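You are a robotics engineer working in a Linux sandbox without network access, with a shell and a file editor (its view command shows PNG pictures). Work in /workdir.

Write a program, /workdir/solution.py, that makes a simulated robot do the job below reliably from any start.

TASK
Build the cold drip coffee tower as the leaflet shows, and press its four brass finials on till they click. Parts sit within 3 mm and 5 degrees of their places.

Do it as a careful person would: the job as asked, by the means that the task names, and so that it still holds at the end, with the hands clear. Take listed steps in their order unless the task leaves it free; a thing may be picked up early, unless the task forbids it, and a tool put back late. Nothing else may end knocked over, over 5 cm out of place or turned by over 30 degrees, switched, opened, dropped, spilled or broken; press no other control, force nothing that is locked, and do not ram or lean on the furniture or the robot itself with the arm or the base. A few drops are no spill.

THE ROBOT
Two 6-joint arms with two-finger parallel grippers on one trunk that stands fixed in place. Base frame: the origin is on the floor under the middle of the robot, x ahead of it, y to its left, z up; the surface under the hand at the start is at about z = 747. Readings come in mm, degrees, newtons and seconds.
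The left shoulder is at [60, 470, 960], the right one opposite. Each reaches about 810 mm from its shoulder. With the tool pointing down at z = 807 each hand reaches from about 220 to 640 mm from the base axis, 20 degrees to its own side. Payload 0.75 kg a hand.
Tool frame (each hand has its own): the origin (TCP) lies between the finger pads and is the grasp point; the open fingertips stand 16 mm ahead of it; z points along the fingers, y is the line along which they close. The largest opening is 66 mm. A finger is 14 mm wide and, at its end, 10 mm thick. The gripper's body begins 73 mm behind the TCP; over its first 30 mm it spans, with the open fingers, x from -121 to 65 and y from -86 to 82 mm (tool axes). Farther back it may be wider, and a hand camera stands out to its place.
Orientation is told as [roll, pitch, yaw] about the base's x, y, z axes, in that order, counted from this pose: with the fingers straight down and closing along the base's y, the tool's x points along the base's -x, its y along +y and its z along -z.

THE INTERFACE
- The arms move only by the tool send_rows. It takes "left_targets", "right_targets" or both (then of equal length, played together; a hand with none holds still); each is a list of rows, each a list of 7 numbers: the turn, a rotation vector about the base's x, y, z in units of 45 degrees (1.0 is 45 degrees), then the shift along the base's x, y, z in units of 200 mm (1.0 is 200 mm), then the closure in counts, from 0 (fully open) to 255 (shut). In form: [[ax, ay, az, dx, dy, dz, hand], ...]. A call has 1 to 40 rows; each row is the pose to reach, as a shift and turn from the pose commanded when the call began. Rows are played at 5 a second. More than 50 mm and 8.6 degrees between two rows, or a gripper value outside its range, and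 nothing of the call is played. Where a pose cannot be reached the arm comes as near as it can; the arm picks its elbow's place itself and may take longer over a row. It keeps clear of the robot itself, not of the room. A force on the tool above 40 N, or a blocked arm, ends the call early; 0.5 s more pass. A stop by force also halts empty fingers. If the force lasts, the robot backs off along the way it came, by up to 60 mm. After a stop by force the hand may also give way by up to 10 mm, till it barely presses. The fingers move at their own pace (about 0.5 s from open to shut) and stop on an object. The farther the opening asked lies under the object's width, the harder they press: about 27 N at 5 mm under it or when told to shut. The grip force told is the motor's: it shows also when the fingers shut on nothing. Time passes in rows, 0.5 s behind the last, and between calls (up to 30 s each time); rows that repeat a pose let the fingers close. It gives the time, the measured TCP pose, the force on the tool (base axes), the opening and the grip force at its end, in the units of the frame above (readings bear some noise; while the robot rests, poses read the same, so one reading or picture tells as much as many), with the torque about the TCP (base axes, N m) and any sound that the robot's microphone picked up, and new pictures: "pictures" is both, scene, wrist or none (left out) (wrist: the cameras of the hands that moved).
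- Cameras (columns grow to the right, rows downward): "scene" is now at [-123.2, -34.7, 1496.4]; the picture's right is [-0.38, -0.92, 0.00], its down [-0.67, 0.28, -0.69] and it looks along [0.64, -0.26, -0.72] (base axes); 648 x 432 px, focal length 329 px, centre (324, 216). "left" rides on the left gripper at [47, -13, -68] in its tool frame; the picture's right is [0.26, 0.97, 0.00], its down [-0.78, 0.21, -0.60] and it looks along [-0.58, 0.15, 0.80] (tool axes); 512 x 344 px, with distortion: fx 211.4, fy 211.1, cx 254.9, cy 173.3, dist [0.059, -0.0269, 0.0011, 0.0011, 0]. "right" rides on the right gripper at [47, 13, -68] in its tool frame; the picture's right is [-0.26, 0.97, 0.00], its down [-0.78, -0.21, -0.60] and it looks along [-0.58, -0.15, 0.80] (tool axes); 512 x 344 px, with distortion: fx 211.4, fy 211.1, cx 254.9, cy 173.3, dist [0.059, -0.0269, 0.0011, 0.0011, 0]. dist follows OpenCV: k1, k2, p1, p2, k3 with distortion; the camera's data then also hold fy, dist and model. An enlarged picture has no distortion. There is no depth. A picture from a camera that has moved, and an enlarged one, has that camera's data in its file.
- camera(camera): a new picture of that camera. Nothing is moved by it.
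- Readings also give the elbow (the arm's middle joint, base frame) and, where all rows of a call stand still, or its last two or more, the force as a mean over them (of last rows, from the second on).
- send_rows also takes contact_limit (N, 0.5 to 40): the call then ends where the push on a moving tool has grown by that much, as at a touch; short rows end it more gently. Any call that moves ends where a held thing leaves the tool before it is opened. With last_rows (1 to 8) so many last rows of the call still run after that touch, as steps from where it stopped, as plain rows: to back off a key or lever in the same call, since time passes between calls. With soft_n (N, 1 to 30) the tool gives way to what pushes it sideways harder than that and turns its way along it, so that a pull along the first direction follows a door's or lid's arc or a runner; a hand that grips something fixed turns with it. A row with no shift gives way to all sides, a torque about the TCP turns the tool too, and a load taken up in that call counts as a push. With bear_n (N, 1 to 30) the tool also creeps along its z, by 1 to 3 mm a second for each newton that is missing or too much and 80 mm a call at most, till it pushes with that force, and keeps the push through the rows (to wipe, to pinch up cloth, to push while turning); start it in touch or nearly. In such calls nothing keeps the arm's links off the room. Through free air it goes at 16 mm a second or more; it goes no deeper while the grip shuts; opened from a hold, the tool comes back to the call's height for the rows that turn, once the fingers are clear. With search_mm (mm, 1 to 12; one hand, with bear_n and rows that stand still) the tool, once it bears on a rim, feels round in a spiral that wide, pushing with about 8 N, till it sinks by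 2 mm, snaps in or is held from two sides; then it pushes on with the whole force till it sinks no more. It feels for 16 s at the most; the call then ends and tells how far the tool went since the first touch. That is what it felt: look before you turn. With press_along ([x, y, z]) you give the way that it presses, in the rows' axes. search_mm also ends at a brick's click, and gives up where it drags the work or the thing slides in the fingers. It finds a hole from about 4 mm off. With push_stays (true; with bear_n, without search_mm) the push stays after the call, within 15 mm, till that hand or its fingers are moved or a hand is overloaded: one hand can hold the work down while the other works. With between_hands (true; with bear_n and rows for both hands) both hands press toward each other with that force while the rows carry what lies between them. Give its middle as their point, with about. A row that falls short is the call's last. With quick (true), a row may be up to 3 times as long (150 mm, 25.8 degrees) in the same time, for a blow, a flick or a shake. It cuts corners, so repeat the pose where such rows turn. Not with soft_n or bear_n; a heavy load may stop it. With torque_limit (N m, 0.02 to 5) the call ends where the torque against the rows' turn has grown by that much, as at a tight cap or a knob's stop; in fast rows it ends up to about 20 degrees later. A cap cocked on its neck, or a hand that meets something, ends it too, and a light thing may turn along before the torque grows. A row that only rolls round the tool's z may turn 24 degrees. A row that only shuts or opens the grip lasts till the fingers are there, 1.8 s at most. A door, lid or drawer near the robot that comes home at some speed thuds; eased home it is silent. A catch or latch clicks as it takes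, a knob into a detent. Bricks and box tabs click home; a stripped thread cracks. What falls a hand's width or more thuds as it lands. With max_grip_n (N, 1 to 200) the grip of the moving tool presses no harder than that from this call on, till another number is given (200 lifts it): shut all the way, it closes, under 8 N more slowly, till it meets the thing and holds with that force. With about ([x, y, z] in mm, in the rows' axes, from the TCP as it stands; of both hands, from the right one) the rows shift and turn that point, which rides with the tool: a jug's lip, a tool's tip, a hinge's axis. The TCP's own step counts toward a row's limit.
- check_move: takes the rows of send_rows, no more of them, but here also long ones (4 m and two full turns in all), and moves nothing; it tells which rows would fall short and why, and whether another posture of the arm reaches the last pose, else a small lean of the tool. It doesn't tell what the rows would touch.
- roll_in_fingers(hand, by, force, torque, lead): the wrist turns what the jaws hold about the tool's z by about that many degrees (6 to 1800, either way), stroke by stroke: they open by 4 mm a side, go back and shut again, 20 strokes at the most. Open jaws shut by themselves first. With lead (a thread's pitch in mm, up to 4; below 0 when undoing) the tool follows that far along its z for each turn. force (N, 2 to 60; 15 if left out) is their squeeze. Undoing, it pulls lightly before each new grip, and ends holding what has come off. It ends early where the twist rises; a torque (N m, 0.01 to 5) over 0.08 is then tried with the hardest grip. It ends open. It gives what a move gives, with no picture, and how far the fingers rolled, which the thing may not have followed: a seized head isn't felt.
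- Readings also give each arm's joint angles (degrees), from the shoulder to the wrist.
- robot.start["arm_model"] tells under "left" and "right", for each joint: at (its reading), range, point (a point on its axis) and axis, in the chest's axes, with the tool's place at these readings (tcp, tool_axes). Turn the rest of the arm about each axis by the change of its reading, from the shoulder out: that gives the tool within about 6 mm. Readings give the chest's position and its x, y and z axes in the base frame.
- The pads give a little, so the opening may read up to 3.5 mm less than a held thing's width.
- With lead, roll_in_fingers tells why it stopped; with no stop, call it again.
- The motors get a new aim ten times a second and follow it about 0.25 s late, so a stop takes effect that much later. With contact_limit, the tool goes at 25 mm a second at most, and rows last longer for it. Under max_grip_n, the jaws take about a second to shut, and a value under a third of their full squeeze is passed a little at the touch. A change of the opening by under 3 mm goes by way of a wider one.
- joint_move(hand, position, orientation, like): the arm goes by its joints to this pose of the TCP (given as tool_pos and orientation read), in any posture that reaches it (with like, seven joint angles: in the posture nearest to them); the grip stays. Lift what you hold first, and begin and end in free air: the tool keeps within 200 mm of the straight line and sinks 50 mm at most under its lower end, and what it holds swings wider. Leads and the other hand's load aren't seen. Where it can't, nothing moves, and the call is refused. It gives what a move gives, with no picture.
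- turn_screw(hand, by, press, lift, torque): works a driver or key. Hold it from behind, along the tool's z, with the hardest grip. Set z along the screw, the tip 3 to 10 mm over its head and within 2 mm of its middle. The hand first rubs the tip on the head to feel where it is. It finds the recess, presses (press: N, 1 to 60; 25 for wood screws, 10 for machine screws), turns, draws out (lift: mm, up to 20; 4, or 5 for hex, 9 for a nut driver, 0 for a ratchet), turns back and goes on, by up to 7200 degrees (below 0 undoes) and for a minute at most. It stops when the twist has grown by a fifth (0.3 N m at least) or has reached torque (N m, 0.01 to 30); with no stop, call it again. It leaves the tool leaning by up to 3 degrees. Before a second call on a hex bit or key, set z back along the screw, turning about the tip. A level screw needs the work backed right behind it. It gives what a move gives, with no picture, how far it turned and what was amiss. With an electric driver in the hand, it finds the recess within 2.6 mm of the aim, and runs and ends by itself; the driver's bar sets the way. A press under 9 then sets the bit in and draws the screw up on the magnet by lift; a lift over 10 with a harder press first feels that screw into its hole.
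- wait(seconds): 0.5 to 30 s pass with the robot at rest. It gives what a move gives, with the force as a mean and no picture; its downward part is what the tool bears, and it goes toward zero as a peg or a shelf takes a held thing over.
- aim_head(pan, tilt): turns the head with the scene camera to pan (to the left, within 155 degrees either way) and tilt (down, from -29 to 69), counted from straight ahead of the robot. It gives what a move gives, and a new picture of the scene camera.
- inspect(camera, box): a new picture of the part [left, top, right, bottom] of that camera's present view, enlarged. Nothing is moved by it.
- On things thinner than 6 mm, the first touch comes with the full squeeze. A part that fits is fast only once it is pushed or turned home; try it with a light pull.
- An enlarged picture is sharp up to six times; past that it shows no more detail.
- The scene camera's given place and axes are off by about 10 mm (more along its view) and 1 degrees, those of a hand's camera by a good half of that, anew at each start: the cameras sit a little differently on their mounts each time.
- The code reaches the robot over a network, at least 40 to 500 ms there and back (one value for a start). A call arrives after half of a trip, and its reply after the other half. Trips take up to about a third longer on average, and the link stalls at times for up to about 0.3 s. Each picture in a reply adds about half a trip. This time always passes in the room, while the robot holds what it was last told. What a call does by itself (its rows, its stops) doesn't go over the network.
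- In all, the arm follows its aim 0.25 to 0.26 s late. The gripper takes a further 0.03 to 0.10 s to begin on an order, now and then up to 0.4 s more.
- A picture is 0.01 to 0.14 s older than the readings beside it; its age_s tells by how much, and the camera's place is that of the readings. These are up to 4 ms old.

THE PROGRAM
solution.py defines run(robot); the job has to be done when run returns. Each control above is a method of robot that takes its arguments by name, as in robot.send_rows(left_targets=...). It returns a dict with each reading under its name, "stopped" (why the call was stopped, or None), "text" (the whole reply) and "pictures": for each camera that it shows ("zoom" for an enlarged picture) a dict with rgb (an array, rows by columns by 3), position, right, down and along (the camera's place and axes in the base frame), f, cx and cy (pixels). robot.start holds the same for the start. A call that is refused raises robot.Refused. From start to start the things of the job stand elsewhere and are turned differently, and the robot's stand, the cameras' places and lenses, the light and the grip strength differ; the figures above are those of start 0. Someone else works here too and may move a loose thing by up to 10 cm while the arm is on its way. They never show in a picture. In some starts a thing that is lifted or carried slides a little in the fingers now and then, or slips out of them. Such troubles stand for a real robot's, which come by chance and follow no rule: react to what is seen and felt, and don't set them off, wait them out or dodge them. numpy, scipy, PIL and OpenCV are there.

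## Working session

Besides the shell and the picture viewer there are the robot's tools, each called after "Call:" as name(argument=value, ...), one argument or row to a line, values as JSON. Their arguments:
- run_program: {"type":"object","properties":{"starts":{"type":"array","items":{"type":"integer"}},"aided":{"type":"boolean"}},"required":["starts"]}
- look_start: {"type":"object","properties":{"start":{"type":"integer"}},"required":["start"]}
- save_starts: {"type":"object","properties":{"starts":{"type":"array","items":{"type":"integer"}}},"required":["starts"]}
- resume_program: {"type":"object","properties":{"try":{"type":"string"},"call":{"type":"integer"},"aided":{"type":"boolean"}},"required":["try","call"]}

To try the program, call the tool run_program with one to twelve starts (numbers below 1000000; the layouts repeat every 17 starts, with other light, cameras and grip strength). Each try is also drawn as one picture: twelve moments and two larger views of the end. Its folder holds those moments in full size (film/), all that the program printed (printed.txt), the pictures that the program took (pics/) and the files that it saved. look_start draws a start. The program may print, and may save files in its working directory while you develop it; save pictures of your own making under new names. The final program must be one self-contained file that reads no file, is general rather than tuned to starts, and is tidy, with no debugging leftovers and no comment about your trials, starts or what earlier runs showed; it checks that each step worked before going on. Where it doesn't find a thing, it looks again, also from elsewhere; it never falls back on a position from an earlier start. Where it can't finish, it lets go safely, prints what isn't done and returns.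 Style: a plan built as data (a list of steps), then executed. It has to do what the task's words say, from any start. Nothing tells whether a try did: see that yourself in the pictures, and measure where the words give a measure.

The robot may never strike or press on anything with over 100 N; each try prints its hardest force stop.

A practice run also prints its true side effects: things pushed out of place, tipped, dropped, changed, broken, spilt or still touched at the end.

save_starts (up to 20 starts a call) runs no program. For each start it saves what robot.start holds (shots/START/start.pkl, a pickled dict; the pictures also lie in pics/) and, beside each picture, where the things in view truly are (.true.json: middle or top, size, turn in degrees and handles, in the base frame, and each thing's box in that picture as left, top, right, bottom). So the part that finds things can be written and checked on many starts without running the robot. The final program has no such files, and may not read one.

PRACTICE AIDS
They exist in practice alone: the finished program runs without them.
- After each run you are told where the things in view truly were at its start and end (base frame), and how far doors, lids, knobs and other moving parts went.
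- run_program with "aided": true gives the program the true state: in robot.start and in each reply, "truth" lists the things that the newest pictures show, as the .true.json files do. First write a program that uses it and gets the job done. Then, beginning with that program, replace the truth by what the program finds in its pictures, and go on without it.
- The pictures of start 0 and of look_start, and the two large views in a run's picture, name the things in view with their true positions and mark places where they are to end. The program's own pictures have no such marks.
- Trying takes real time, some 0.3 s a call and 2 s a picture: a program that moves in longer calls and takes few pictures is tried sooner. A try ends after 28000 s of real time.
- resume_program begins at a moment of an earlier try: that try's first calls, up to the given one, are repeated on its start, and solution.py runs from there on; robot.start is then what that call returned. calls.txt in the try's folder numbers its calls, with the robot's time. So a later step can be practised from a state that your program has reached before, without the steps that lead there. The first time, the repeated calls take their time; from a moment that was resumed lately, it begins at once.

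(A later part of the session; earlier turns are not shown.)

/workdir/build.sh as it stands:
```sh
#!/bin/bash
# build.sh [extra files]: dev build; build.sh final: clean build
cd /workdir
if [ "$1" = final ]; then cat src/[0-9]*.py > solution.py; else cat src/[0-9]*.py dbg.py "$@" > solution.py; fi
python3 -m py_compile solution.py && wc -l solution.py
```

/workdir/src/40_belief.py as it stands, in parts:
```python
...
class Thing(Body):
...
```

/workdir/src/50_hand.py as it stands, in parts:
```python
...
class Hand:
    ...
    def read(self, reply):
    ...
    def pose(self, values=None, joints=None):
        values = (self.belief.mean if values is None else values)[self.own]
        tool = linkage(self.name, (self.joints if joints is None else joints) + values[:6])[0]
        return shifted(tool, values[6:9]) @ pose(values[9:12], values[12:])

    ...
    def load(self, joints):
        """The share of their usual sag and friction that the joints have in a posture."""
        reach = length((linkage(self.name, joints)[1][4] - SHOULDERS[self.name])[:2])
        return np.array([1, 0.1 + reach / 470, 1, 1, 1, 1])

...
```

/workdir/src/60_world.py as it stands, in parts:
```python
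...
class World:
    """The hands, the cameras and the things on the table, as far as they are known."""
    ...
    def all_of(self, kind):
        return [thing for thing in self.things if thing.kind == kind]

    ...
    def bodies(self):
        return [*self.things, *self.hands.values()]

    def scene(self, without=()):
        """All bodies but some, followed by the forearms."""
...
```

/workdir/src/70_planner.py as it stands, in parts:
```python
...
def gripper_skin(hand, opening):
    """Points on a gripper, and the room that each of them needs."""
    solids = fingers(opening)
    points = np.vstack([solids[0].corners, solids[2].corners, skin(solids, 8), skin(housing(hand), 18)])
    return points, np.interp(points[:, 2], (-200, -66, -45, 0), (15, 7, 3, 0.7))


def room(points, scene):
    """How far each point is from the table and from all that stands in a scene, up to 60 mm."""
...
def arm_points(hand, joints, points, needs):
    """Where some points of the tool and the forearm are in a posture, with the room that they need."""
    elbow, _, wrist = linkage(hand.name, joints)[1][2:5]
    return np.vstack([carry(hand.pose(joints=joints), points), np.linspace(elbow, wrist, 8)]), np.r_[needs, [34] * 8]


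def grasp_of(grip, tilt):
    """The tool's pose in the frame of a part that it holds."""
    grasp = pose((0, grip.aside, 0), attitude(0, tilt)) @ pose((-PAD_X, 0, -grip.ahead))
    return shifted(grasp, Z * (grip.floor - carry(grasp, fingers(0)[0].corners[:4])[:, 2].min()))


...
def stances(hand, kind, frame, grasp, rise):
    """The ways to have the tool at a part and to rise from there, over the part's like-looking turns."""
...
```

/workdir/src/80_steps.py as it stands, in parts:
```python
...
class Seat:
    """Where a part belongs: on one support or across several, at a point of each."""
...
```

```bash
cd /workdir; cat dbg.py dev.py ov.py sub.py; cat /tmp/e.py /tmp/c.py /tmp/lib.py; ls runs; nproc; free -g
```

```text
# ================= development logging =================
import os, time, pickle, traceback
np.set_printoptions(precision=1, suppress=True, linewidth=200)
os.makedirs('ov', exist_ok=True)
_LOG = open('log.txt', 'w'); _S = dict(n=0, k=0, t=0, w=None, fits=[])
def L(*a): print(*a, file=_LOG, flush=True)
_call = World.call
def call(self, control, **k):
    _S['w'] = self
    try: r = _call(self, control, **k)
    except Setback as e: L('REFUSED', e); raise
    _S['n'] += 1; _S['t'] = r.get('t', _S['t'])
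    if 'left_tool_pos' in r:
        hs = [h for h in HANDS if h + '_targets' in k or k.get('hand') == h]
        extra = [l for l in r['text'].split('\n') if not l.startswith(('t:', 'left', 'right', 'chest', 'head', 'truth'))]
        L(f"#{_S['n']} t{_S['t']:.0f} {control[:4]}", *[f"{h[0]} x{len(k.get(h + '_targets', []))} p{self.hands[h].pose()[:3, 3]} F{self.hands[h].force} g{self.hands[h].opening} {r[h + '_grasp_force']}" for h in hs], r['stopped'] or '', str(extra)[:200] if extra else '')
    if r.get('truth'): _S['truth'] = r['truth']
    return r
World.call = call
_D = []
_send = Hand.send
def send(self, commands, *a, **o):
    q0 = self.joints.copy(); t0 = _S['t']; c0 = self.command.copy()
    r = _send(self, commands, *a, **o)
    _D.append(dict(n=_S['n'], hand=self.name, q0=q0, q=self.joints.copy(), c0=c0, cs=np.array(commands), t=_S['t'], F=self.force, T=r[self.name + '_ft_torque'], held=self.held and self.held.kind, path=_S.pop('path', None), free=_S.pop('free', None), ways=self.ways.copy(), sag=self.sag.copy()))
    return r
Hand.send = send
_follow = Hand.follow
def follow(self, path, stride=FINE_STRIDE, free=True):
    _S['path'], _S['free'] = np.array(path), free
    return _follow(self, path, stride, free)
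Hand.follow = follow
_fit = World.fit
def fit(self, view, body):
    before = inverse(self.cameras[view.camera].pose()) @ body.pose()
    q = _fit(self, view, body)
    if q is not None:
        d = inverse(before) @ inverse(self.cameras[view.camera].pose()) @ body.pose()
        _S['fits'].append((body, q, length(d[:3, 3]), length(turn_of(d))))
    return q
World.fit = fit
_picture = World.picture
def _flush(self):
    v = _S.pop('view', None)
    if v is not None and _S['fits']:
        k = 2 if v.size[0] < 700 else 1
        im = cv2.resize(v.rgb[:, :, ::-1].clip(0, 255).astype(np.uint8), None, fx=k, fy=k, interpolation=cv2.INTER_CUBIC)
        B = self.bodies(); fr = self.cameras[v.camera].pose()
        for o in v.outlines(fr, self.scene(), [B.index(f[0]) for f in _S['fits'] if f[0] in B], 8).values():
            off, wt = v.edge_offsets(o, 2)
            for p, a, b in zip(o.pixels, off, wt): cv2.circle(im, tuple(int(x) for x in ((p + .5) * k - .5) * 16), 22, (0, 255, 0) if b > .3 and abs(a) < 1 else (0, 0, 255), -1, cv2.LINE_AA, 4)
        cv2.imwrite(f"ov/{_S['vn']:04d}_{v.camera}.jpg", im, [1, 88])
        L(f"  [{_S['vn']}] {v.camera} f{v.focal[0]:.0f}:", ' '.join(f"{getattr(b, 'kind', 'hand')[:5].strip()} {q:.2f}/{d:.1f}/{a:.1f}" for b, q, d, a in _S['fits']))
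    _S['fits'] = []
def picture(self, *a):
    _flush(self); v = _picture(self, *a)
    if v is not None: _S['view'], _S['vn'] = v, _S['n']
    return v
World.picture = picture
_look = World.look
def look(self, *a):
    r = _look(self, *a); _flush(self); return r
World.look = look
def _wrap(name, info=lambda *a: ''):
    f = globals()[name]
    def g(*a, **k):
        L(f">> {name} {info(*a)} (cpu {time.process_time():.0f})")
        try: return f(*a, **k)
        except Setback as e: L('!! Setback in', name, e); raise
    globals()[name] = g
def _snap(w):
    rb, ln = w.robot, w.lenses
    w.robot = None; w.lenses = {k: v for k, v in ln.items()}
    for v in ln.values(): v.blurred = {}
    try: pickle.dump(_plain(w), open(f"state_{_S['n']:04d}.pkl", 'wb'))
    except Exception as e: L('snap failed', e)
    w.robot = rb
    return ''
def _plain(w):
    B = w.bodies() + list(w.cameras.values()); ix = lambda b: None if b is None else B.index(b)
    return dict(mean=w.belief.mean, cov=w.belief.covariance.astype(np.float32), things=[(t.kind, t.local, t.own, ix(t.parent), t.pose()) for t in w.things],
                hands={n: dict(joints=h.joints, command=h.command, sag=h.sag, friction=h.friction, closure=h.closure, opening=h.opening, held=ix(h.held), own=h.own) for n, h in w.hands.items()},
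                cameras={n: (c.local, c.own) for n, c in w.cameras.items()})
_wrap('pick', lambda w, m: f"{m.part.kind} {m.hand.name} tilt {180 - lean_of(m.grasp):.0f} h {m.grip.floor} cost {m.cost:.1f} at {m.part.pose()[:3, 3]}" + _snap(w))
_wrap('place', lambda w, m, *a: f"{m.part.kind} seat {m.seat.pose()[:3, 3]}")
_las = look_at_seat
def look_at_seat(world, hand, seat):
    r = _las(world, hand, seat); p = hand.held.pose()
    L(f"  == part-seat {(p - seat.pose())[:3, 3]} lean {lean_of(p):.1f} hold-corr {world.belief.mean[hand.held.own]}"); return r
_run = run
def run(robot):
    try: _run(robot)
    except Exception: print(traceback.format_exc()[-700:]); L(traceback.format_exc())
    w = _S['w']; _snap(w); pickle.dump(_D, open('moves.pkl', 'wb')); print('calls', _S['n'], 't', _S['t'], 'cpu', round(time.process_time()))
    for h in w.hands.values(): L(h.name, 'offsets', w.belief.mean[h.own[:9]], 'sag', h.sag.round(2).tolist(), h.friction.round(2).tolist())
import os; os.environ['OMP_NUM_THREADS']='1'; os.environ['OPENBLAS_NUM_THREADS']='1'
import glob,pickle,time,json,sys
for _f in sorted(glob.glob('/workdir/src/[0-9]*.py')): exec(compile(open(_f).read(),_f,'exec'))
np.set_printoptions(precision=2,suppress=True,linewidth=170); cv2.setNumThreads(1); A=np.array
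def overlay(v,frame,scene,k=1,gamma=1,outl=None):
    im=cv2.resize((255*(v.rgb[:,:,::-1]/255.)**gamma).astype(np.uint8),None,fx=k,fy=k,interpolation=cv2.INTER_CUBIC)
    for o in (outl or v.outlines(frame,scene,range(len(scene)))).values():
        off,w=v.edge_offsets(o,2)
        for p,a,b in zip(o.pixels,off,w): cv2.circle(im,tuple(int(x) for x in ((p+.5)*k-.5)*16),12,(0,255,0) if b>.3 and abs(a)<1 else (0,0,255),-1,cv2.LINE_AA,4)
    return im
def truth(s): return json.load(open(f'/workdir/shots/{s}/pics/000_scene.true.json'))['things']
import sys,glob,cv2,numpy as np
d=sys.argv[1]; ims=[]; W=int(sys.argv[2])
for n in sys.argv[3:]:
    f=glob.glob(f'runs/{d}/ov/{int(n):04d}_*')[0]; im=cv2.imread(f); im=cv2.resize(im,(W,W*2//3),interpolation=cv2.INTER_AREA); cv2.putText(im,f.split('/')[-1][:-4],(4,16),0,.55,(0,255,255),2); ims.append(im)
c=max(1,1320//W)
while len(ims)%c: ims.append(ims[0]*0)
cv2.imwrite('pics/ov.jpg',np.vstack([np.hstack(ims[i:i+c]) for i in range(0,len(ims),c)]),[1,90])
def sub(p,*pairs):
    p='/workdir/'+p; s=open(p).read()
    for a,b in zip(pairs[::2],pairs[1::2]):
        assert a in s,(p,a); s=s.replace(a,b)
    open(p,'w').write(s)
import sys; NS=list(map(int,sys.argv[1:])); sys.argv=sys.argv[:1]
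exec(open('/tmp/c.py').read())
for n in NS:
    w=pickle.load(open(f'/tmp/w{n}.pkl','rb')); built=w.all_of('base'); o=[]; t0=time.time()
    for t in w.things: t.solids=SHAPES[t.kind]
    for step in PLAN:
        seats=seats_of(step,built)
        while seats:
            parts=[t for t in w.all_of(step.part) if t not in built]
            sf=lambda hand: max(seats,key=lambda seat: length(seat.pose()[:3,3]-SHOULDERS[hand.name]))
            m=plan_move(w,parts,sf,step.entry+20)
            if m is None: o.append(step.part[:5]+':NONE'); part,seat=parts[0],seats[0]
            else: part,seat=m.part,m.seat; o.append(f"{step.part[:5]}:{m.hand.name[0]}{180-lean_of(m.grasp):.0f}/{m.grip.floor}/{m.cost:.1f}")
            part.put(inverse(built[0].pose())@seat.pose(),SEATED,built[0]); built.append(part); seats.remove(seat)
    print(n,round(time.time()-t0),' '.join(o))
exec(open('/tmp/lib.py').read())
class Fake:
    Refused=KeyError
    def __init__(s,n):
        s.start=pickle.load(open(f'shots/{n}/start.pkl','rb')); s.L=mosaic(n)[1]; s.i=0
        s.I=[x[2] for x in s.L if x[0]=='inspect']
    def aim_head(s,**k): return [x for x in s.L if x[0]=='aim_head'][0][2]
    def inspect(s,**k): s.i+=1; return s.I[(s.i-1)%4]
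def world_of(n):
    w=World(Fake(n)); mo=mosaic(n)[0]
    global panorama
    def panorama(w,*a): w.aim_head(*a); return View('scene',mo)
    lack=survey(w); return w,View('scene',mo),lack
if __name__=='__main__' and len(sys.argv)>1:
  ims=[]
  s0=search
  def search(*a,**k):
      F=s0(*a,**k); n=4 if a[3]=='finial' else 1; print(a[3][:5],*['%.2f'%f.merit for f in F[:n]],'|%.2f'%(F[n].merit if len(F)>n else 0),end='; '); return F
  for n in map(int,sys.argv[1:]):
    t0=time.time(); w,v,lack=world_of(n); print('\n',n,lack,round(time.time()-t0), w.belief.mean[w.cameras['scene'].own], w.all_of('leaflet')[0].pose()[:2,3])
    ims.append(cv2.resize(overlay(v,w.cameras['scene'].pose(),w.scene(w.hands.values()))[130:760],None,fx=.5,fy=.5,interpolation=cv2.INTER_AREA))
    w.robot=None; w.lenses={}; pickle.dump(w,open(f'/tmp/w{n}.pkl','wb'))
  cv2.imwrite(f'pics/a{sys.argv[1]}.png',np.vstack(ims))
exec(open('/workdir/dev.py').read())
KN={'tower base':'base','square wooden plate':'plate','small glass carafe':'carafe','coffee chamber':'chamber','white filter':'filter','blue water jar':'jar','wooden jar lid':'lid'}
rg=np.random.default_rng(0)
def mk(bel,s,sg=1.0):
    T=[]
    for t in truth(s):
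        k=KN.get(t['name'],t['name']); T.append(Thing(bel,k,pose([*t['centre'][:2],t['foot_top_z'][0]],[0,0,t['yaw']]),[sg,sg,.1,.05,.05,sg]))
    P=[t for t in T if 'pillar' in t.kind]
    T.append(Thing(bel,'rack',pose([*np.mean([p.local[:2,3] for p in P],0),747],P[0].local[:3,:3]),[.1]*6))
    j=[t for t in T if t.kind=='jar'][0]; T.append(Thing(bel,'stand',shifted(j.local,[0,0,-26]),[.1]*6))
    T.append(Thing(bel,'needle',j.local@pose([62,0,-21]),[1,1,.1,1,1,1]))
    return T
def observe(bel,v,cam,T,which=None,thr=.35,verb=False,extra=[]):
    out={}
    for i in (which if which is not None else range(len(T))):
        t=T[i]; fr=cam.pose()
        if not v.shows(v.project(fr,t.pose()[:3,3]+[0,0,20]),-60): continue
        sc=[Placed(q.solids,q.pose()) for q in T]+extra
        H=bel.slopes(t,cam); d=length(t.pose()[:3,3]-fr[:3,3])/v.focal[0]; S=H@bel.covariance@H.T+np.diag(np.square([np.hypot(.1,.15*d)]*3+[.1]*3))
        m=match(v,fr,sc,i,S,rg)
        if m is None: continue
        out[i]=m[0]
        if m[0]>thr: bel.learn(H,S,m[1],m[2])
    if verb: print(' '.join(f'{T[i].kind[:4]}{q:.2f}' for i,q in out.items()))
    return out
R0=np.diag([-1.,1,-1])
def tool(r,h): return pose(r[h+'_tool_pos'],Rotation.from_euler('xyz',r[h+'_orientation'],degrees=True).as_matrix()@R0)
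def joints(r,h): return A(r[h+'_joint angles'])[[0,1,3,4,5,6]]*({'left':A([-1,1,1,-1,1,-1.]),'right':1}[h])
def mosaic(s):
    L=pickle.load(open(glob.glob(f'/workdir/runs/01[1-2]_start{s}/log.pkl')[0],'rb')); Zs=[r['pictures']['zoom'] for n,k,r in L if n=='inspect']
    d=dict(Zs[0]); d['rgb']=np.vstack([np.hstack([Zs[0]['rgb'],Zs[1]['rgb']]),np.hstack([Zs[2]['rgb'],Zs[3]['rgb']])]); return d,L
SS=[17,19,20,22,23,24,25,26]
def mosaic(s):
    L=pickle.load(open(glob.glob(f'/workdir/runs/01[1-2]_start{s}/log.pkl')[0],'rb')); I=[x for x in L if x[0]=='inspect']
    return stitched([x for x in L if x[0]=='aim_head'][0][2]['pictures']['scene'],[x[2]['pictures']['zoom'] for x in I],[x[1]['box'] for x in I]),L
002_start0
003_start0
004_start0
005_start0
006_start0
007_start0
008_start0
008_start1
008_start4
009_start0
010_start0
011_start17
011_start19
011_start20
011_start22
011_start23
011_start24
011_start25
011_start26
013_start17
013_start22
014_start17
014_start19
014_start22
014_start26
015_start22
016_start22
2
               total        used        free      shared  buff/cache   available
Mem:               3           0           3           0           0           3
Swap:              0           0           0
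```

View /workdir/start0/pics/000_scene.png

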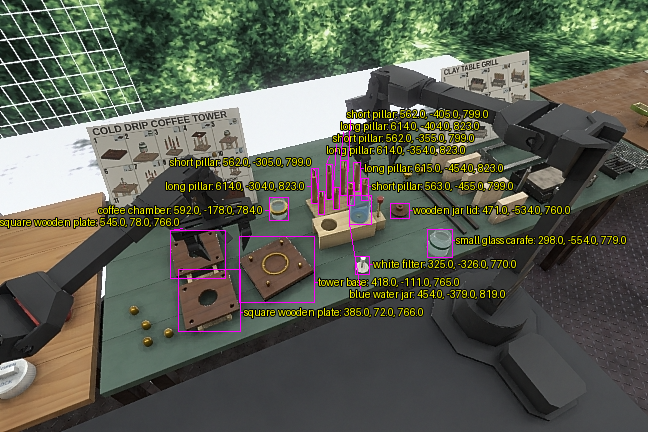

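```bash
cd /workdir; ./build.sh
```

```text
1488 solution.py
```

Call:
run_program(
  starts=[17,26],
)

```text
start 17: the program ran to its end; ended at 99 s after 40 calls; force stops 0; side effects: none; picture: runs/017_start17/film.png
truly, at the start (base frame, mm): tower base middle [418.0, -111.0, 765.0], turned 102.0 degrees; long pillar middle [614.0, -304.0, 823.0], turned -90.0 degrees; short pillar middle [562.0, -305.0, 799.0], turned -90.0 degrees; long pillar middle [614.0, -354.0, 823.0], turned -90.0 degrees; short pillar middle [562.0, -355.0, 799.0], turned -90.0 degrees; long pillar middle [614.0, -404.0, 823.0], turned -90.0 degrees; short pillar middle [562.0, -405.0, 799.0], turned -90.0 degrees; long pillar middle [615.0, -454.0, 823.0], turned -90.0 degrees; short pillar middle [563.0, -455.0, 799.0], turned -90.0 degrees; square wooden plate middle [385.0, 72.0, 766.0], turned -88.0 degrees; square wooden plate middle [545.0, 78.0, 766.0], turned -88.0 degrees; small glass carafe middle [298.0, -554.0, 779.0], turned 147.0 degrees; coffee chamber middle [592.0, -178.0, 784.0], turned -43.0 degrees; white filter middle [325.0, -326.0, 770.0], turned 116.0 degrees; blue water jar middle [454.0, -379.0, 819.0], turned -95.0 degrees; wooden jar lid middle [471.0, -534.0, 760.0], turned 165.0 degrees
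truly, at the end (base frame, mm): tower base middle [418.0, -111.0, 765.0], turned 102.0 degrees; long pillar middle [614.0, -304.0, 823.0], turned -90.0 degrees; short pillar middle [562.0, -305.0, 799.0], turned -90.0 degrees; long pillar middle [614.0, -354.0, 823.0], turned -90.0 degrees; short pillar middle [562.0, -355.0, 799.0], turned -90.0 degrees; long pillar middle [614.0, -404.0, 823.0], turned -90.0 degrees; short pillar middle [562.0, -405.0, 799.0], turned -90.0 degrees; long pillar middle [615.0, -454.0, 823.0], turned -90.0 degrees; short pillar middle [563.0, -455.0, 799.0], turned -90.0 degrees; square wooden plate middle [385.0, 72.0, 766.0], turned -88.0 degrees; square wooden plate middle [545.0, 78.0, 766.0], turned -88.0 degrees; small glass carafe middle [328.0, -597.0, 779.0], turned 150.0 degrees; coffee chamber middle [592.0, -178.0, 784.0], turned -43.0 degrees; white filter middle [325.0, -326.0, 770.0], turned 116.0 degrees; blue water jar middle [454.0, -379.0, 819.0], turned -95.0 degrees; wooden jar lid middle [471.0, -534.0, 760.0], turned 165.0 degrees
Traceback (most recent call last):
  File "solution.py", line 1485, in run
    try: _run(robot)
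         ~~~~^^^^^^^
  File "solution.py", line 1389, in run
    pick(world, move)
    ~~~~^^^^^^^^^^^^^
  File "solution.py", line 1461, in g
    try: return f(*a, **k)
                ~^^^^^^^^^
  File "solution.py", line 1276, in pick
    raise Setback(f"the {part.kind} is not where it was")
<run_path>.Setback: the carafe is not where it was

calls 40 t 98.1 cpu 51

start 26: the program ran to its end; ended at 531 s after 288 calls; force stops 0; side effects: none; picture: runs/017_start26/film.png
truly, at the start (base frame, mm): tower base middle [432.0, 20.0, 765.0], turned -92.0 degrees; long pillar middle [588.0, -140.0, 823.0], turned -69.0 degrees; short pillar middle [539.0, -158.0, 799.0], turned -69.0 degrees; long pillar middle [606.0, -186.0, 823.0], turned -69.0 degrees; short pillar middle [557.0, -205.0, 799.0], turned -69.0 degrees; long pillar middle [623.0, -233.0, 823.0], turned -69.0 degrees; short pillar middle [575.0, -252.0, 799.0], turned -69.0 degrees; long pillar middle [641.0, -280.0, 823.0], turned -69.0 degrees; short pillar middle [592.0, -298.0, 799.0], turned -69.0 degrees; square wooden plate middle [438.0, 208.0, 766.0], turned -89.0 degrees; square wooden plate middle [598.0, 210.0, 766.0], turned -89.0 degrees; small glass carafe middle [392.0, -364.0, 779.0], turned 25.0 degrees; coffee chamber middle [559.0, -20.0, 784.0], turned -15.0 degrees; white filter middle [343.0, -180.0, 770.0], turned -147.0 degrees; blue water jar middle [451.0, -221.0, 819.0], turned -88.0 degrees; wooden jar lid middle [297.0, 157.0, 760.0], turned 43.0 degrees
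truly, at the end (base frame, mm): tower base middle [432.0, 20.0, 765.0], turned -92.0 degrees; long pillar middle [481.0, 67.0, 833.0], turned -31.0 degrees; short pillar middle [539.0, -158.0, 799.0], turned -69.0 degrees; long pillar middle [386.0, 70.0, 833.0], turned -20.0 degrees; short pillar middle [557.0, -204.0, 799.0], turned -69.0 degrees; long pillar middle [479.0, -29.0, 833.0], turned -31.0 degrees; long pillar middle [383.0, -26.0, 833.0], turned -32.0 degrees; square wooden plate middle [433.0, 21.0, 878.0], turned -92.0 degrees; square wooden plate middle [598.0, 210.0, 766.0], turned -89.0 degrees; small glass carafe middle [433.0, 21.0, 799.0], turned 73.0 degrees; coffee chamber middle [433.0, 22.0, 876.0], turned -66.0 degrees; white filter middle [343.0, -180.0, 770.0], turned -147.0 degrees; blue water jar middle [451.0, -221.0, 819.0], turned -88.0 degrees; wooden jar lid middle [297.0, 157.0, 760.0], turned 43.0 degrees; drip needle middle [454.0, -283.0, 805.0], turned -88.0 degrees; brass finial middle [425.0, 311.0, 757.0], turned -40.0 degrees
Traceback (most recent call last):
  File "solution.py", line 1485, in run
    try: _run(robot)
         ~~~~^^^^^^^
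  File "solution.py", line 1388, in run
    watch(world, world.other(move.hand), move.seat.pose()[2, 3] + step.sink)
                             ^^^^^^^^^
AttributeError: 'NoneType' object has no attribute 'hand'

calls 288 t 530.2 cpu 95
```

```bash
cd /workdir; sed -n '/>> pick carafe/,/>> pick long/p' runs/017_start26/log.txt | cut -c1-210 | head -70; grep -E "^>>|==|!!|offsets" runs/017_start26/log.txt | cut -c1-150
```

```text
>> pick carafe right tilt 14 h 20 cost 3.8 at [ 402.3 -361.7  747. ] (cpu 47)
#38 t92 send r x3 p[ 265.5 -204.8  954. ] F[ 2.   7.  -0.6] g66.1 0.0  
#39 t95 send r x13 p[ 404.8 -361.1  857.8] F[-6.9 -2.1  0.2] g66.1 0.0  
  [40] right f211: stand 0.48/1.6/0.1 caraf 0.66/1.6/0.1
#41 t98 send r x9 p[ 403.1 -360.4  832.5] F[1.5 0.1 4.2] g66.1 0.0  
  [42] right f211: caraf 0.70/0.1/0.0
#43 t101 send r x10 p[ 402.9 -360.7  789.2] F[0.2 0.3 4.9] g66.1 0.1  
  [44] right f211: caraf 0.65/0.3/0.0
#45 t103 send r x4 p[ 402.3 -360.1  785. ] F[1.4 0.9 4.3] g66.1 0.2  
#46 t105 send r x4 p[ 402.1 -360.1  784.9] F[-4.4 -1.8 -0.9] g66.1 0.0  
#47 t107 send r x6 p[ 402.8 -360.5  785.1] F[-2.  -0.6  0.2] g57.4 24.6  
#48 t110 send r x13 p[ 403.  -361.4  842.4] F[ 1.  -0.6 -7.4] g57.3 24.6  
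  [49] right f211: caraf 0.60/0.7/0.1
>> place carafe seat [438.8  24.1 767.3] (cpu 48)
#50 t117 send r x25 p[440.3  24.1 823.5] F[1.7 3.  3.4] g57.3 24.2  
  [51] left f663: base 0.55/0.2/0.0 caraf 0.74/1.0/0.7
  [52] scene f1724: base 0.51/0.1/0.0 caraf 0.88/0.2/0.7
  [53] right f211: base 0.56/0.6/0.1 caraf 0.46/0.3/0.1
  == part-seat [-0.6 -1.6 19.4] lean 0.5 hold-corr [-0.3  0.1  0.3  0.1 -0.2 -0.1]
#54 t121 send r x5 p[440.   24.4 812.9] F[1.5 1.2 3.2] g57.3 24.8  
#55 t123 send r x8 p[442.7  27.1 817.3] F[-0.1 -1.7 -5.7] g57.3 24.6  
#56 t125 send r x4 p[440.4  24.1 813.6] F[12.4 16.7 -4. ] g57.3 24.6  
#57 t126 send r x4 p[440.4  26.4 816. ] F[12.9 17.2 -3.9] g57.3 24.4  
#58 t128 send r x5 p[438.9  23.2 812. ] F[ 3.3  5.4 -4.3] g57.3 24.3  
  [59] left f694: base 0.53/0.1/0.0 caraf 0.71/0.3/0.1
  [60] scene f1724: base 0.51/0.0/0.0 caraf 0.86/0.4/0.1
  [61] right f211: base 0.61/0.4/0.1 caraf 0.48/0.1/0.0
  == part-seat [-1.4 -2.3  8.1] lean 0.0 hold-corr [-0.3  0.1  0.2  0.1 -0.2 -0.1]
#62 t132 send r x6 p[439.6  23.4 811.8] F[-12.  -15.6   0.4] g57.3 24.5  
#63 t133 send r x4 p[440.   24.4 812. ] F[-10.2 -13.7   1.7] g57.3 24.9  
#64 t135 send r x4 p[440.8  25.7 812.3] F[ -8.8 -11.2   1.4] g57.3 24.7  
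#65 t136 send r x4 p[440.8  25.5 812.4] F[-7.2 -9.1 -0.3] g57.3 24.3  
#66 t139 send r x8 p[441.8  26.  805.8] F[ 6.4  8.3 12.8] g57.3 24.8  
#67 t141 send r x5 p[441.9  26.3 805.7] F[ 3.   3.8 16.6] g57.4 24.4  
#68 t142 send r x5 p[441.8  26.3 805.8] F[ 0.2 -0.8 14.3] g57.4 24.7  
#69 t145 send r x7 p[441.9  26.3 806.1] F[6.2 8.9 2. ] g57.4 24.7  
  [70] left f713: base 0.53/0.0/0.0 caraf 0.74/0.7/0.9
  [71] scene f1724: base 0.51/0.0/0.0 caraf 0.84/0.5/0.5
  [72] right f211: base 0.54/0.2/0.0 caraf 0.51/0.4/0.1
  == part-seat [1.5 0.9 1.1] lean 0.4 hold-corr [-0.6  0.1 -0.1  0.4  0.3 -0. ]
#73 t148 send r x3 p[441.9  25.9 806.1] F[ 3.6  4.8 -1.5] g65.9 0.1  
#74 t152 send r x15 p[442.2  25.7 871.3] F[ 0.6  0.2 -6.1] g65.9 0.0  
  [75] right f211: base 0.67/0.3/0.0 caraf 0.51/1.2/0.9
>> pick long pillar right tilt 35 h 81 cost 1.9 at [ 595.7 -136.3  756.7] (cpu 53)
>> pick carafe right tilt 14 h 20 cost 3.8 at [ 402.3 -361.7  747. ] (cpu 47)
>> place carafe seat [438.8  24.1 767.3] (cpu 48)
  == part-seat [-0.6 -1.6 19.4] lean 0.5 hold-corr [-0.3  0.1  0.3  0.1 -0.2 -0.1]
  == part-seat [-1.4 -2.3  8.1] lean 0.0 hold-corr [-0.3  0.1  0.2  0.1 -0.2 -0.1]
  == part-seat [1.5 0.9 1.1] lean 0.4 hold-corr [-0.6  0.1 -0.1  0.4  0.3 -0. ]
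>> pick long pillar right tilt 35 h 81 cost 1.9 at [ 595.7 -136.3  756.7] (cpu 53)
>> place long pillar seat [487.9  70.6 767.2] (cpu 54)
  == part-seat [-1.5 -0.3 33.9] lean 0.5 hold-corr [-0.5 -0.1 -0.1 -0.2  0.1  0. ]
  == part-seat [ 0.1  0.9 22.3] lean 0.7 hold-corr [-0.7 -0.2 -0.  -0.1  0.2  0. ]
  == part-seat [ 0.3  0.5 -0.4] lean 0.4 hold-corr [-1.3 -1.2  0.  -0.4  0.6  0.1]
>> pick long pillar right tilt 28 h 81 cost 1.7 at [ 613.2 -182.8  756.4] (cpu 59)
>> place long pillar seat [391.7  73.1 767.2] (cpu 60)
  == part-seat [ 0.3  0.3 33.2] lean 0.4 hold-corr [-1.3  0.9 -0.1  0.   0.5  0. ]
  == part-seat [ 0.9 -0.6 23.9] lean 0.4 hold-corr [-1.3  0.9 -0.1  0.   0.5 -0. ]
  == part-seat [-0.5  0.8 -0.3] lean 1.1 hold-corr [-2.8 -0.8 -0.4 -1.   1.3 -0. ]
>> pick long pillar right tilt 28 h 81 cost 1.6 at [ 631.5 -229.3  756.5] (cpu 66)
>> place long pillar seat [485.2 -25.1 767.1] (cpu 67)
  == part-seat [ 0.5  2.3 38.8] lean 0.7 hold-corr [-1.  -0.2  1.9 -0.   0.5 -0. ]
  == part-seat [ 0.7 -0.6 21.7] lean 0.1 hold-corr [-0.9 -0.2  1.9 -0.1  0.4 -0. ]
  == part-seat [-0.6  0.2  1.2] lean 1.7 hold-corr [-2.1 -3.   1.7 -1.7  1.1  0. ]
>> pick long pillar right tilt 21 h 81 cost 1.4 at [ 649.2 -275.6  756.4] (cpu 72)
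>> place long pillar seat [389.2 -22.5 767.2] (cpu 73)
  == part-seat [-0.7  0.8 36.6] lean 0.4 hold-corr [-0.7 -0.   0.2 -0.2  0.3 -0. ]
  == part-seat [ 0.6 -0.5 22.5] lean 0.1 hold-corr [-0.8 -0.2  0.2 -0.3  0.3 -0. ]
  == part-seat [-0.5  1.   1. ] lean 0.7 hold-corr [-1.7 -1.5 -0.3 -0.9  0.9  0. ]
>> pick plate left tilt 7 h -3 cost 0.9 at [444.5 211.8 760.7] (cpu 77)
>> place plate seat [437.5  24.1 872.9] (cpu 78)
  == part-seat [-0.2 -0.7 42.9] lean 2.5 hold-corr [2.3 2.3 0.6 0.8 0.1 1.2]
  == part-seat [ 0.2 -0.9 35.7] lean 0.3 hold-corr [2.4 2.3 0.6 0.8 0.1 1.2]
  == part-seat [1.  0.5 0.7] lean 0.4 hold-corr [ 1.7  2.4 -0.3  1.1 -0.1  1.1]
>> pick chamber right tilt 49 h 59 cost 6.1 at [564.7 -15.5 747.7] (cpu 85)
>> place chamber seat [437.5  24.6 838.5] (cpu 86)
  == part-seat [ 0.9  2.3 65.1] lean 0.6 hold-corr [-0.3 -0.2 -0.7 -0.4  1.3  0. ]
  == part-seat [-0.3  1.  52.9] lean 0.7 hold-corr [-0.2 -0.2 -0.7 -0.4  1.3  0. ]
  == part-seat [1.4 1.2 1.3] lean 0.1 hold-corr [ 0.1 -0.7 -0.8 -0.9  0.9 -0.1]
left offsets [-0.5 -0.1  0.   3.  -0.4  0.2  1.5 -0.6  0.1] sag [0.08, -1.3, -0.34, 0.25, -0.24, -0.23] [0.07, 1.1, 0.3, 0.19, 0.18, 0.18]
right offsets [ 0.4  0.1 -0.2 -0.3 -1.   3.9  3.3  1.2 -1.5] sag [0.04, -1.34, -0.53, -0.22, -0.28, 0.24] [0.15, 1.05, 0.3, 0.16, 0.16, 0.19]
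```

View /workdir/runs/017_start26/film.png

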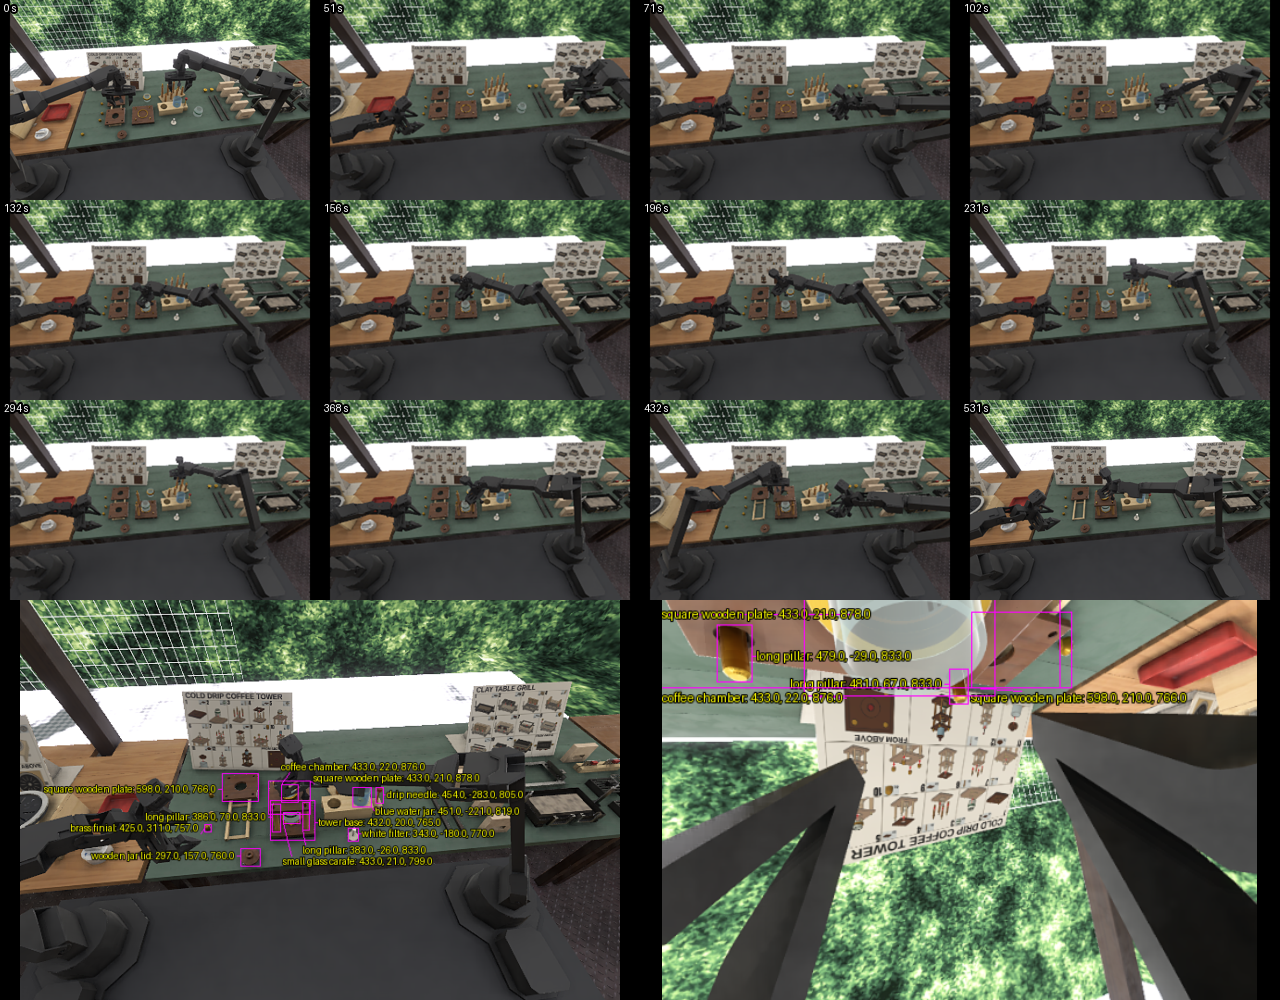

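```bash
cd /workdir
cat > /tmp/old.py <<'E'
# load an old plain snapshot into a World (offline)
exec(open('/workdir/dev.py').read())
class Fk:
    Refused=KeyError
    start=pickle.load(open('/workdir/shots/0/start.pkl','rb'))
def oldload(path,robot=Fk):
    d=pickle.load(open(path,'rb')); w=World(robot)
    for k,l,own,p,ps in d['things']:
        t=Thing(w.belief,k,l,[1]*6); t.own=own; w.things.append(t)
    B=w.bodies()+list(w.cameras.values())
    for t,x in zip(w.things,d['things']): t.parent=None if x[3] is None else B[x[3]]
    w.belief.mean,w.belief.covariance=d['mean'],d['cov'].astype(float)
    for n,h in d['hands'].items():
        for k,v in h.items(): setattr(w.hands[n],k,v if k!='held' or v is None else B[v])
    for n,(l,own) in d['cameras'].items(): w.cameras[n].local=l
    return w
E
cat > /tmp/t1.py <<'E'
exec(open('/tmp/old.py').read())
w=oldload('runs/017_start26/state_0288.pkl')
ch=w.all_of('chamber')[0]; f=w.all_of('filter')[0]; base=w.all_of('base')[0]
print(ch.pose()[:3,3],f.pose()[:3,3])
seat=Seat(base,[ch],(0,0,21))
for hand in w.hands.values():
  for grip in GRIPS['filter']:
    for tilt in range(0,50,7):
        g=grasp_of(grip,tilt); puts=stances(hand,'filter',seat.pose(),g,73); picks=stances(hand,'filter',f.pose(),g,60)
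        o=''
        if puts:
            pts,nd=gripper_skin(hand.name,19.6); pl,ne=arm_points(hand,puts[0].joints,pts,nd); sp=room(pl,w.scene([*w.hands.values(),f]))-ne; i=sp.argmin(); o=f'{puts[0].cost:.1f} {sp[i]:.1f} {pts[min(i,len(pts)-1)]}'
        print(hand.name,grip.floor,tilt,len(picks),len(puts),o)
E
python3 /tmp/t1.py; ls runs/017_start26; tail -3 runs/017_start26/calls.txt | cut -c1-200; ls pics | head -50
```

```text
[438.23  24.48 839.4 ] [ 349.96 -176.89  747.28]
left 36 0 0 0 
left 36 7 0 0 
left 36 14 0 12 0.2 -0.2 [  6.4  -18.84  -1.57]
left 36 21 0 14 0.1 -0.6 [  6.4  -18.84  -1.57]
left 36 28 0 15 0.1 -1.2 [  6.4  -18.84  -1.57]
left 36 35 0 16 0.1 -1.6 [  6.4  -18.84  -1.57]
left 36 42 4 15 0.4 -1.6 [ 6.4  18.84 -1.57]
left 36 49 6 15 1.3 -1.7 [ 12.7 -11.9  -4.5]
left 40 0 0 0 
left 40 7 0 0 
left 40 14 0 11 0.2 0.3 [ 11.33 -16.37   2.33]
left 40 21 0 14 0.1 -0.2 [ 11.33 -16.37   2.33]
left 40 28 0 15 0.1 -0.6 [ 11.33 -16.37   2.33]
left 40 35 1 15 0.1 -0.9 [ 11.33 -16.37   2.33]
left 40 42 6 15 0.4 -1.4 [ 12.7 -11.9  -4.5]
left 40 49 6 15 1.3 -1.4 [ 11.33 -16.37   2.33]
right 36 0 18 0 
right 36 7 18 0 
right 36 14 16 0 
right 36 21 16 7 0.3 -0.7 [  6.4  -18.84  -1.57]
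right 36 28 14 10 0.1 -1.3 [  6.4  -18.84  -1.57]
right 36 35 6 12 0.1 -1.7 [  6.4  -18.84  -1.57]
right 36 42 4 13 0.2 -1.7 [  6.4  -18.21  -1.57]
right 36 49 8 14 0.8 -1.8 [ 12.7 -11.9  -4.5]
right 40 0 18 0 
right 40 7 18 0 
right 40 14 16 0 
right 40 21 16 6 0.3 -0.5 [ 11.33 -16.37   2.33]
right 40 28 15 10 0.1 -0.9 [ 11.33 -16.37   2.33]
right 40 35 7 12 0.1 -1.2 [ 11.33 -16.37   2.33]
right 40 42 4 13 0.2 -1.4 [12.7 11.9 -4.5]
right 40 49 7 14 0.8 -1.4 [ 11.33 -16.37   2.33]
calls.txt
film
film.png
log.txt
moves.pkl
ov
pics
printed.txt
solution.py
state_0037.pkl
state_0075.pkl
state_0110.pkl
state_0143.pkl
state_0179.pkl
state_0216.pkl
state_0252.pkl
state_0288.pkl
286 527.4 s send_rows
287 530.2 s send_rows
288 530.5 s camera
a.png
a0.png
a1.png
a17.png
a23.png
a4.png
b.png
ov.jpg
```

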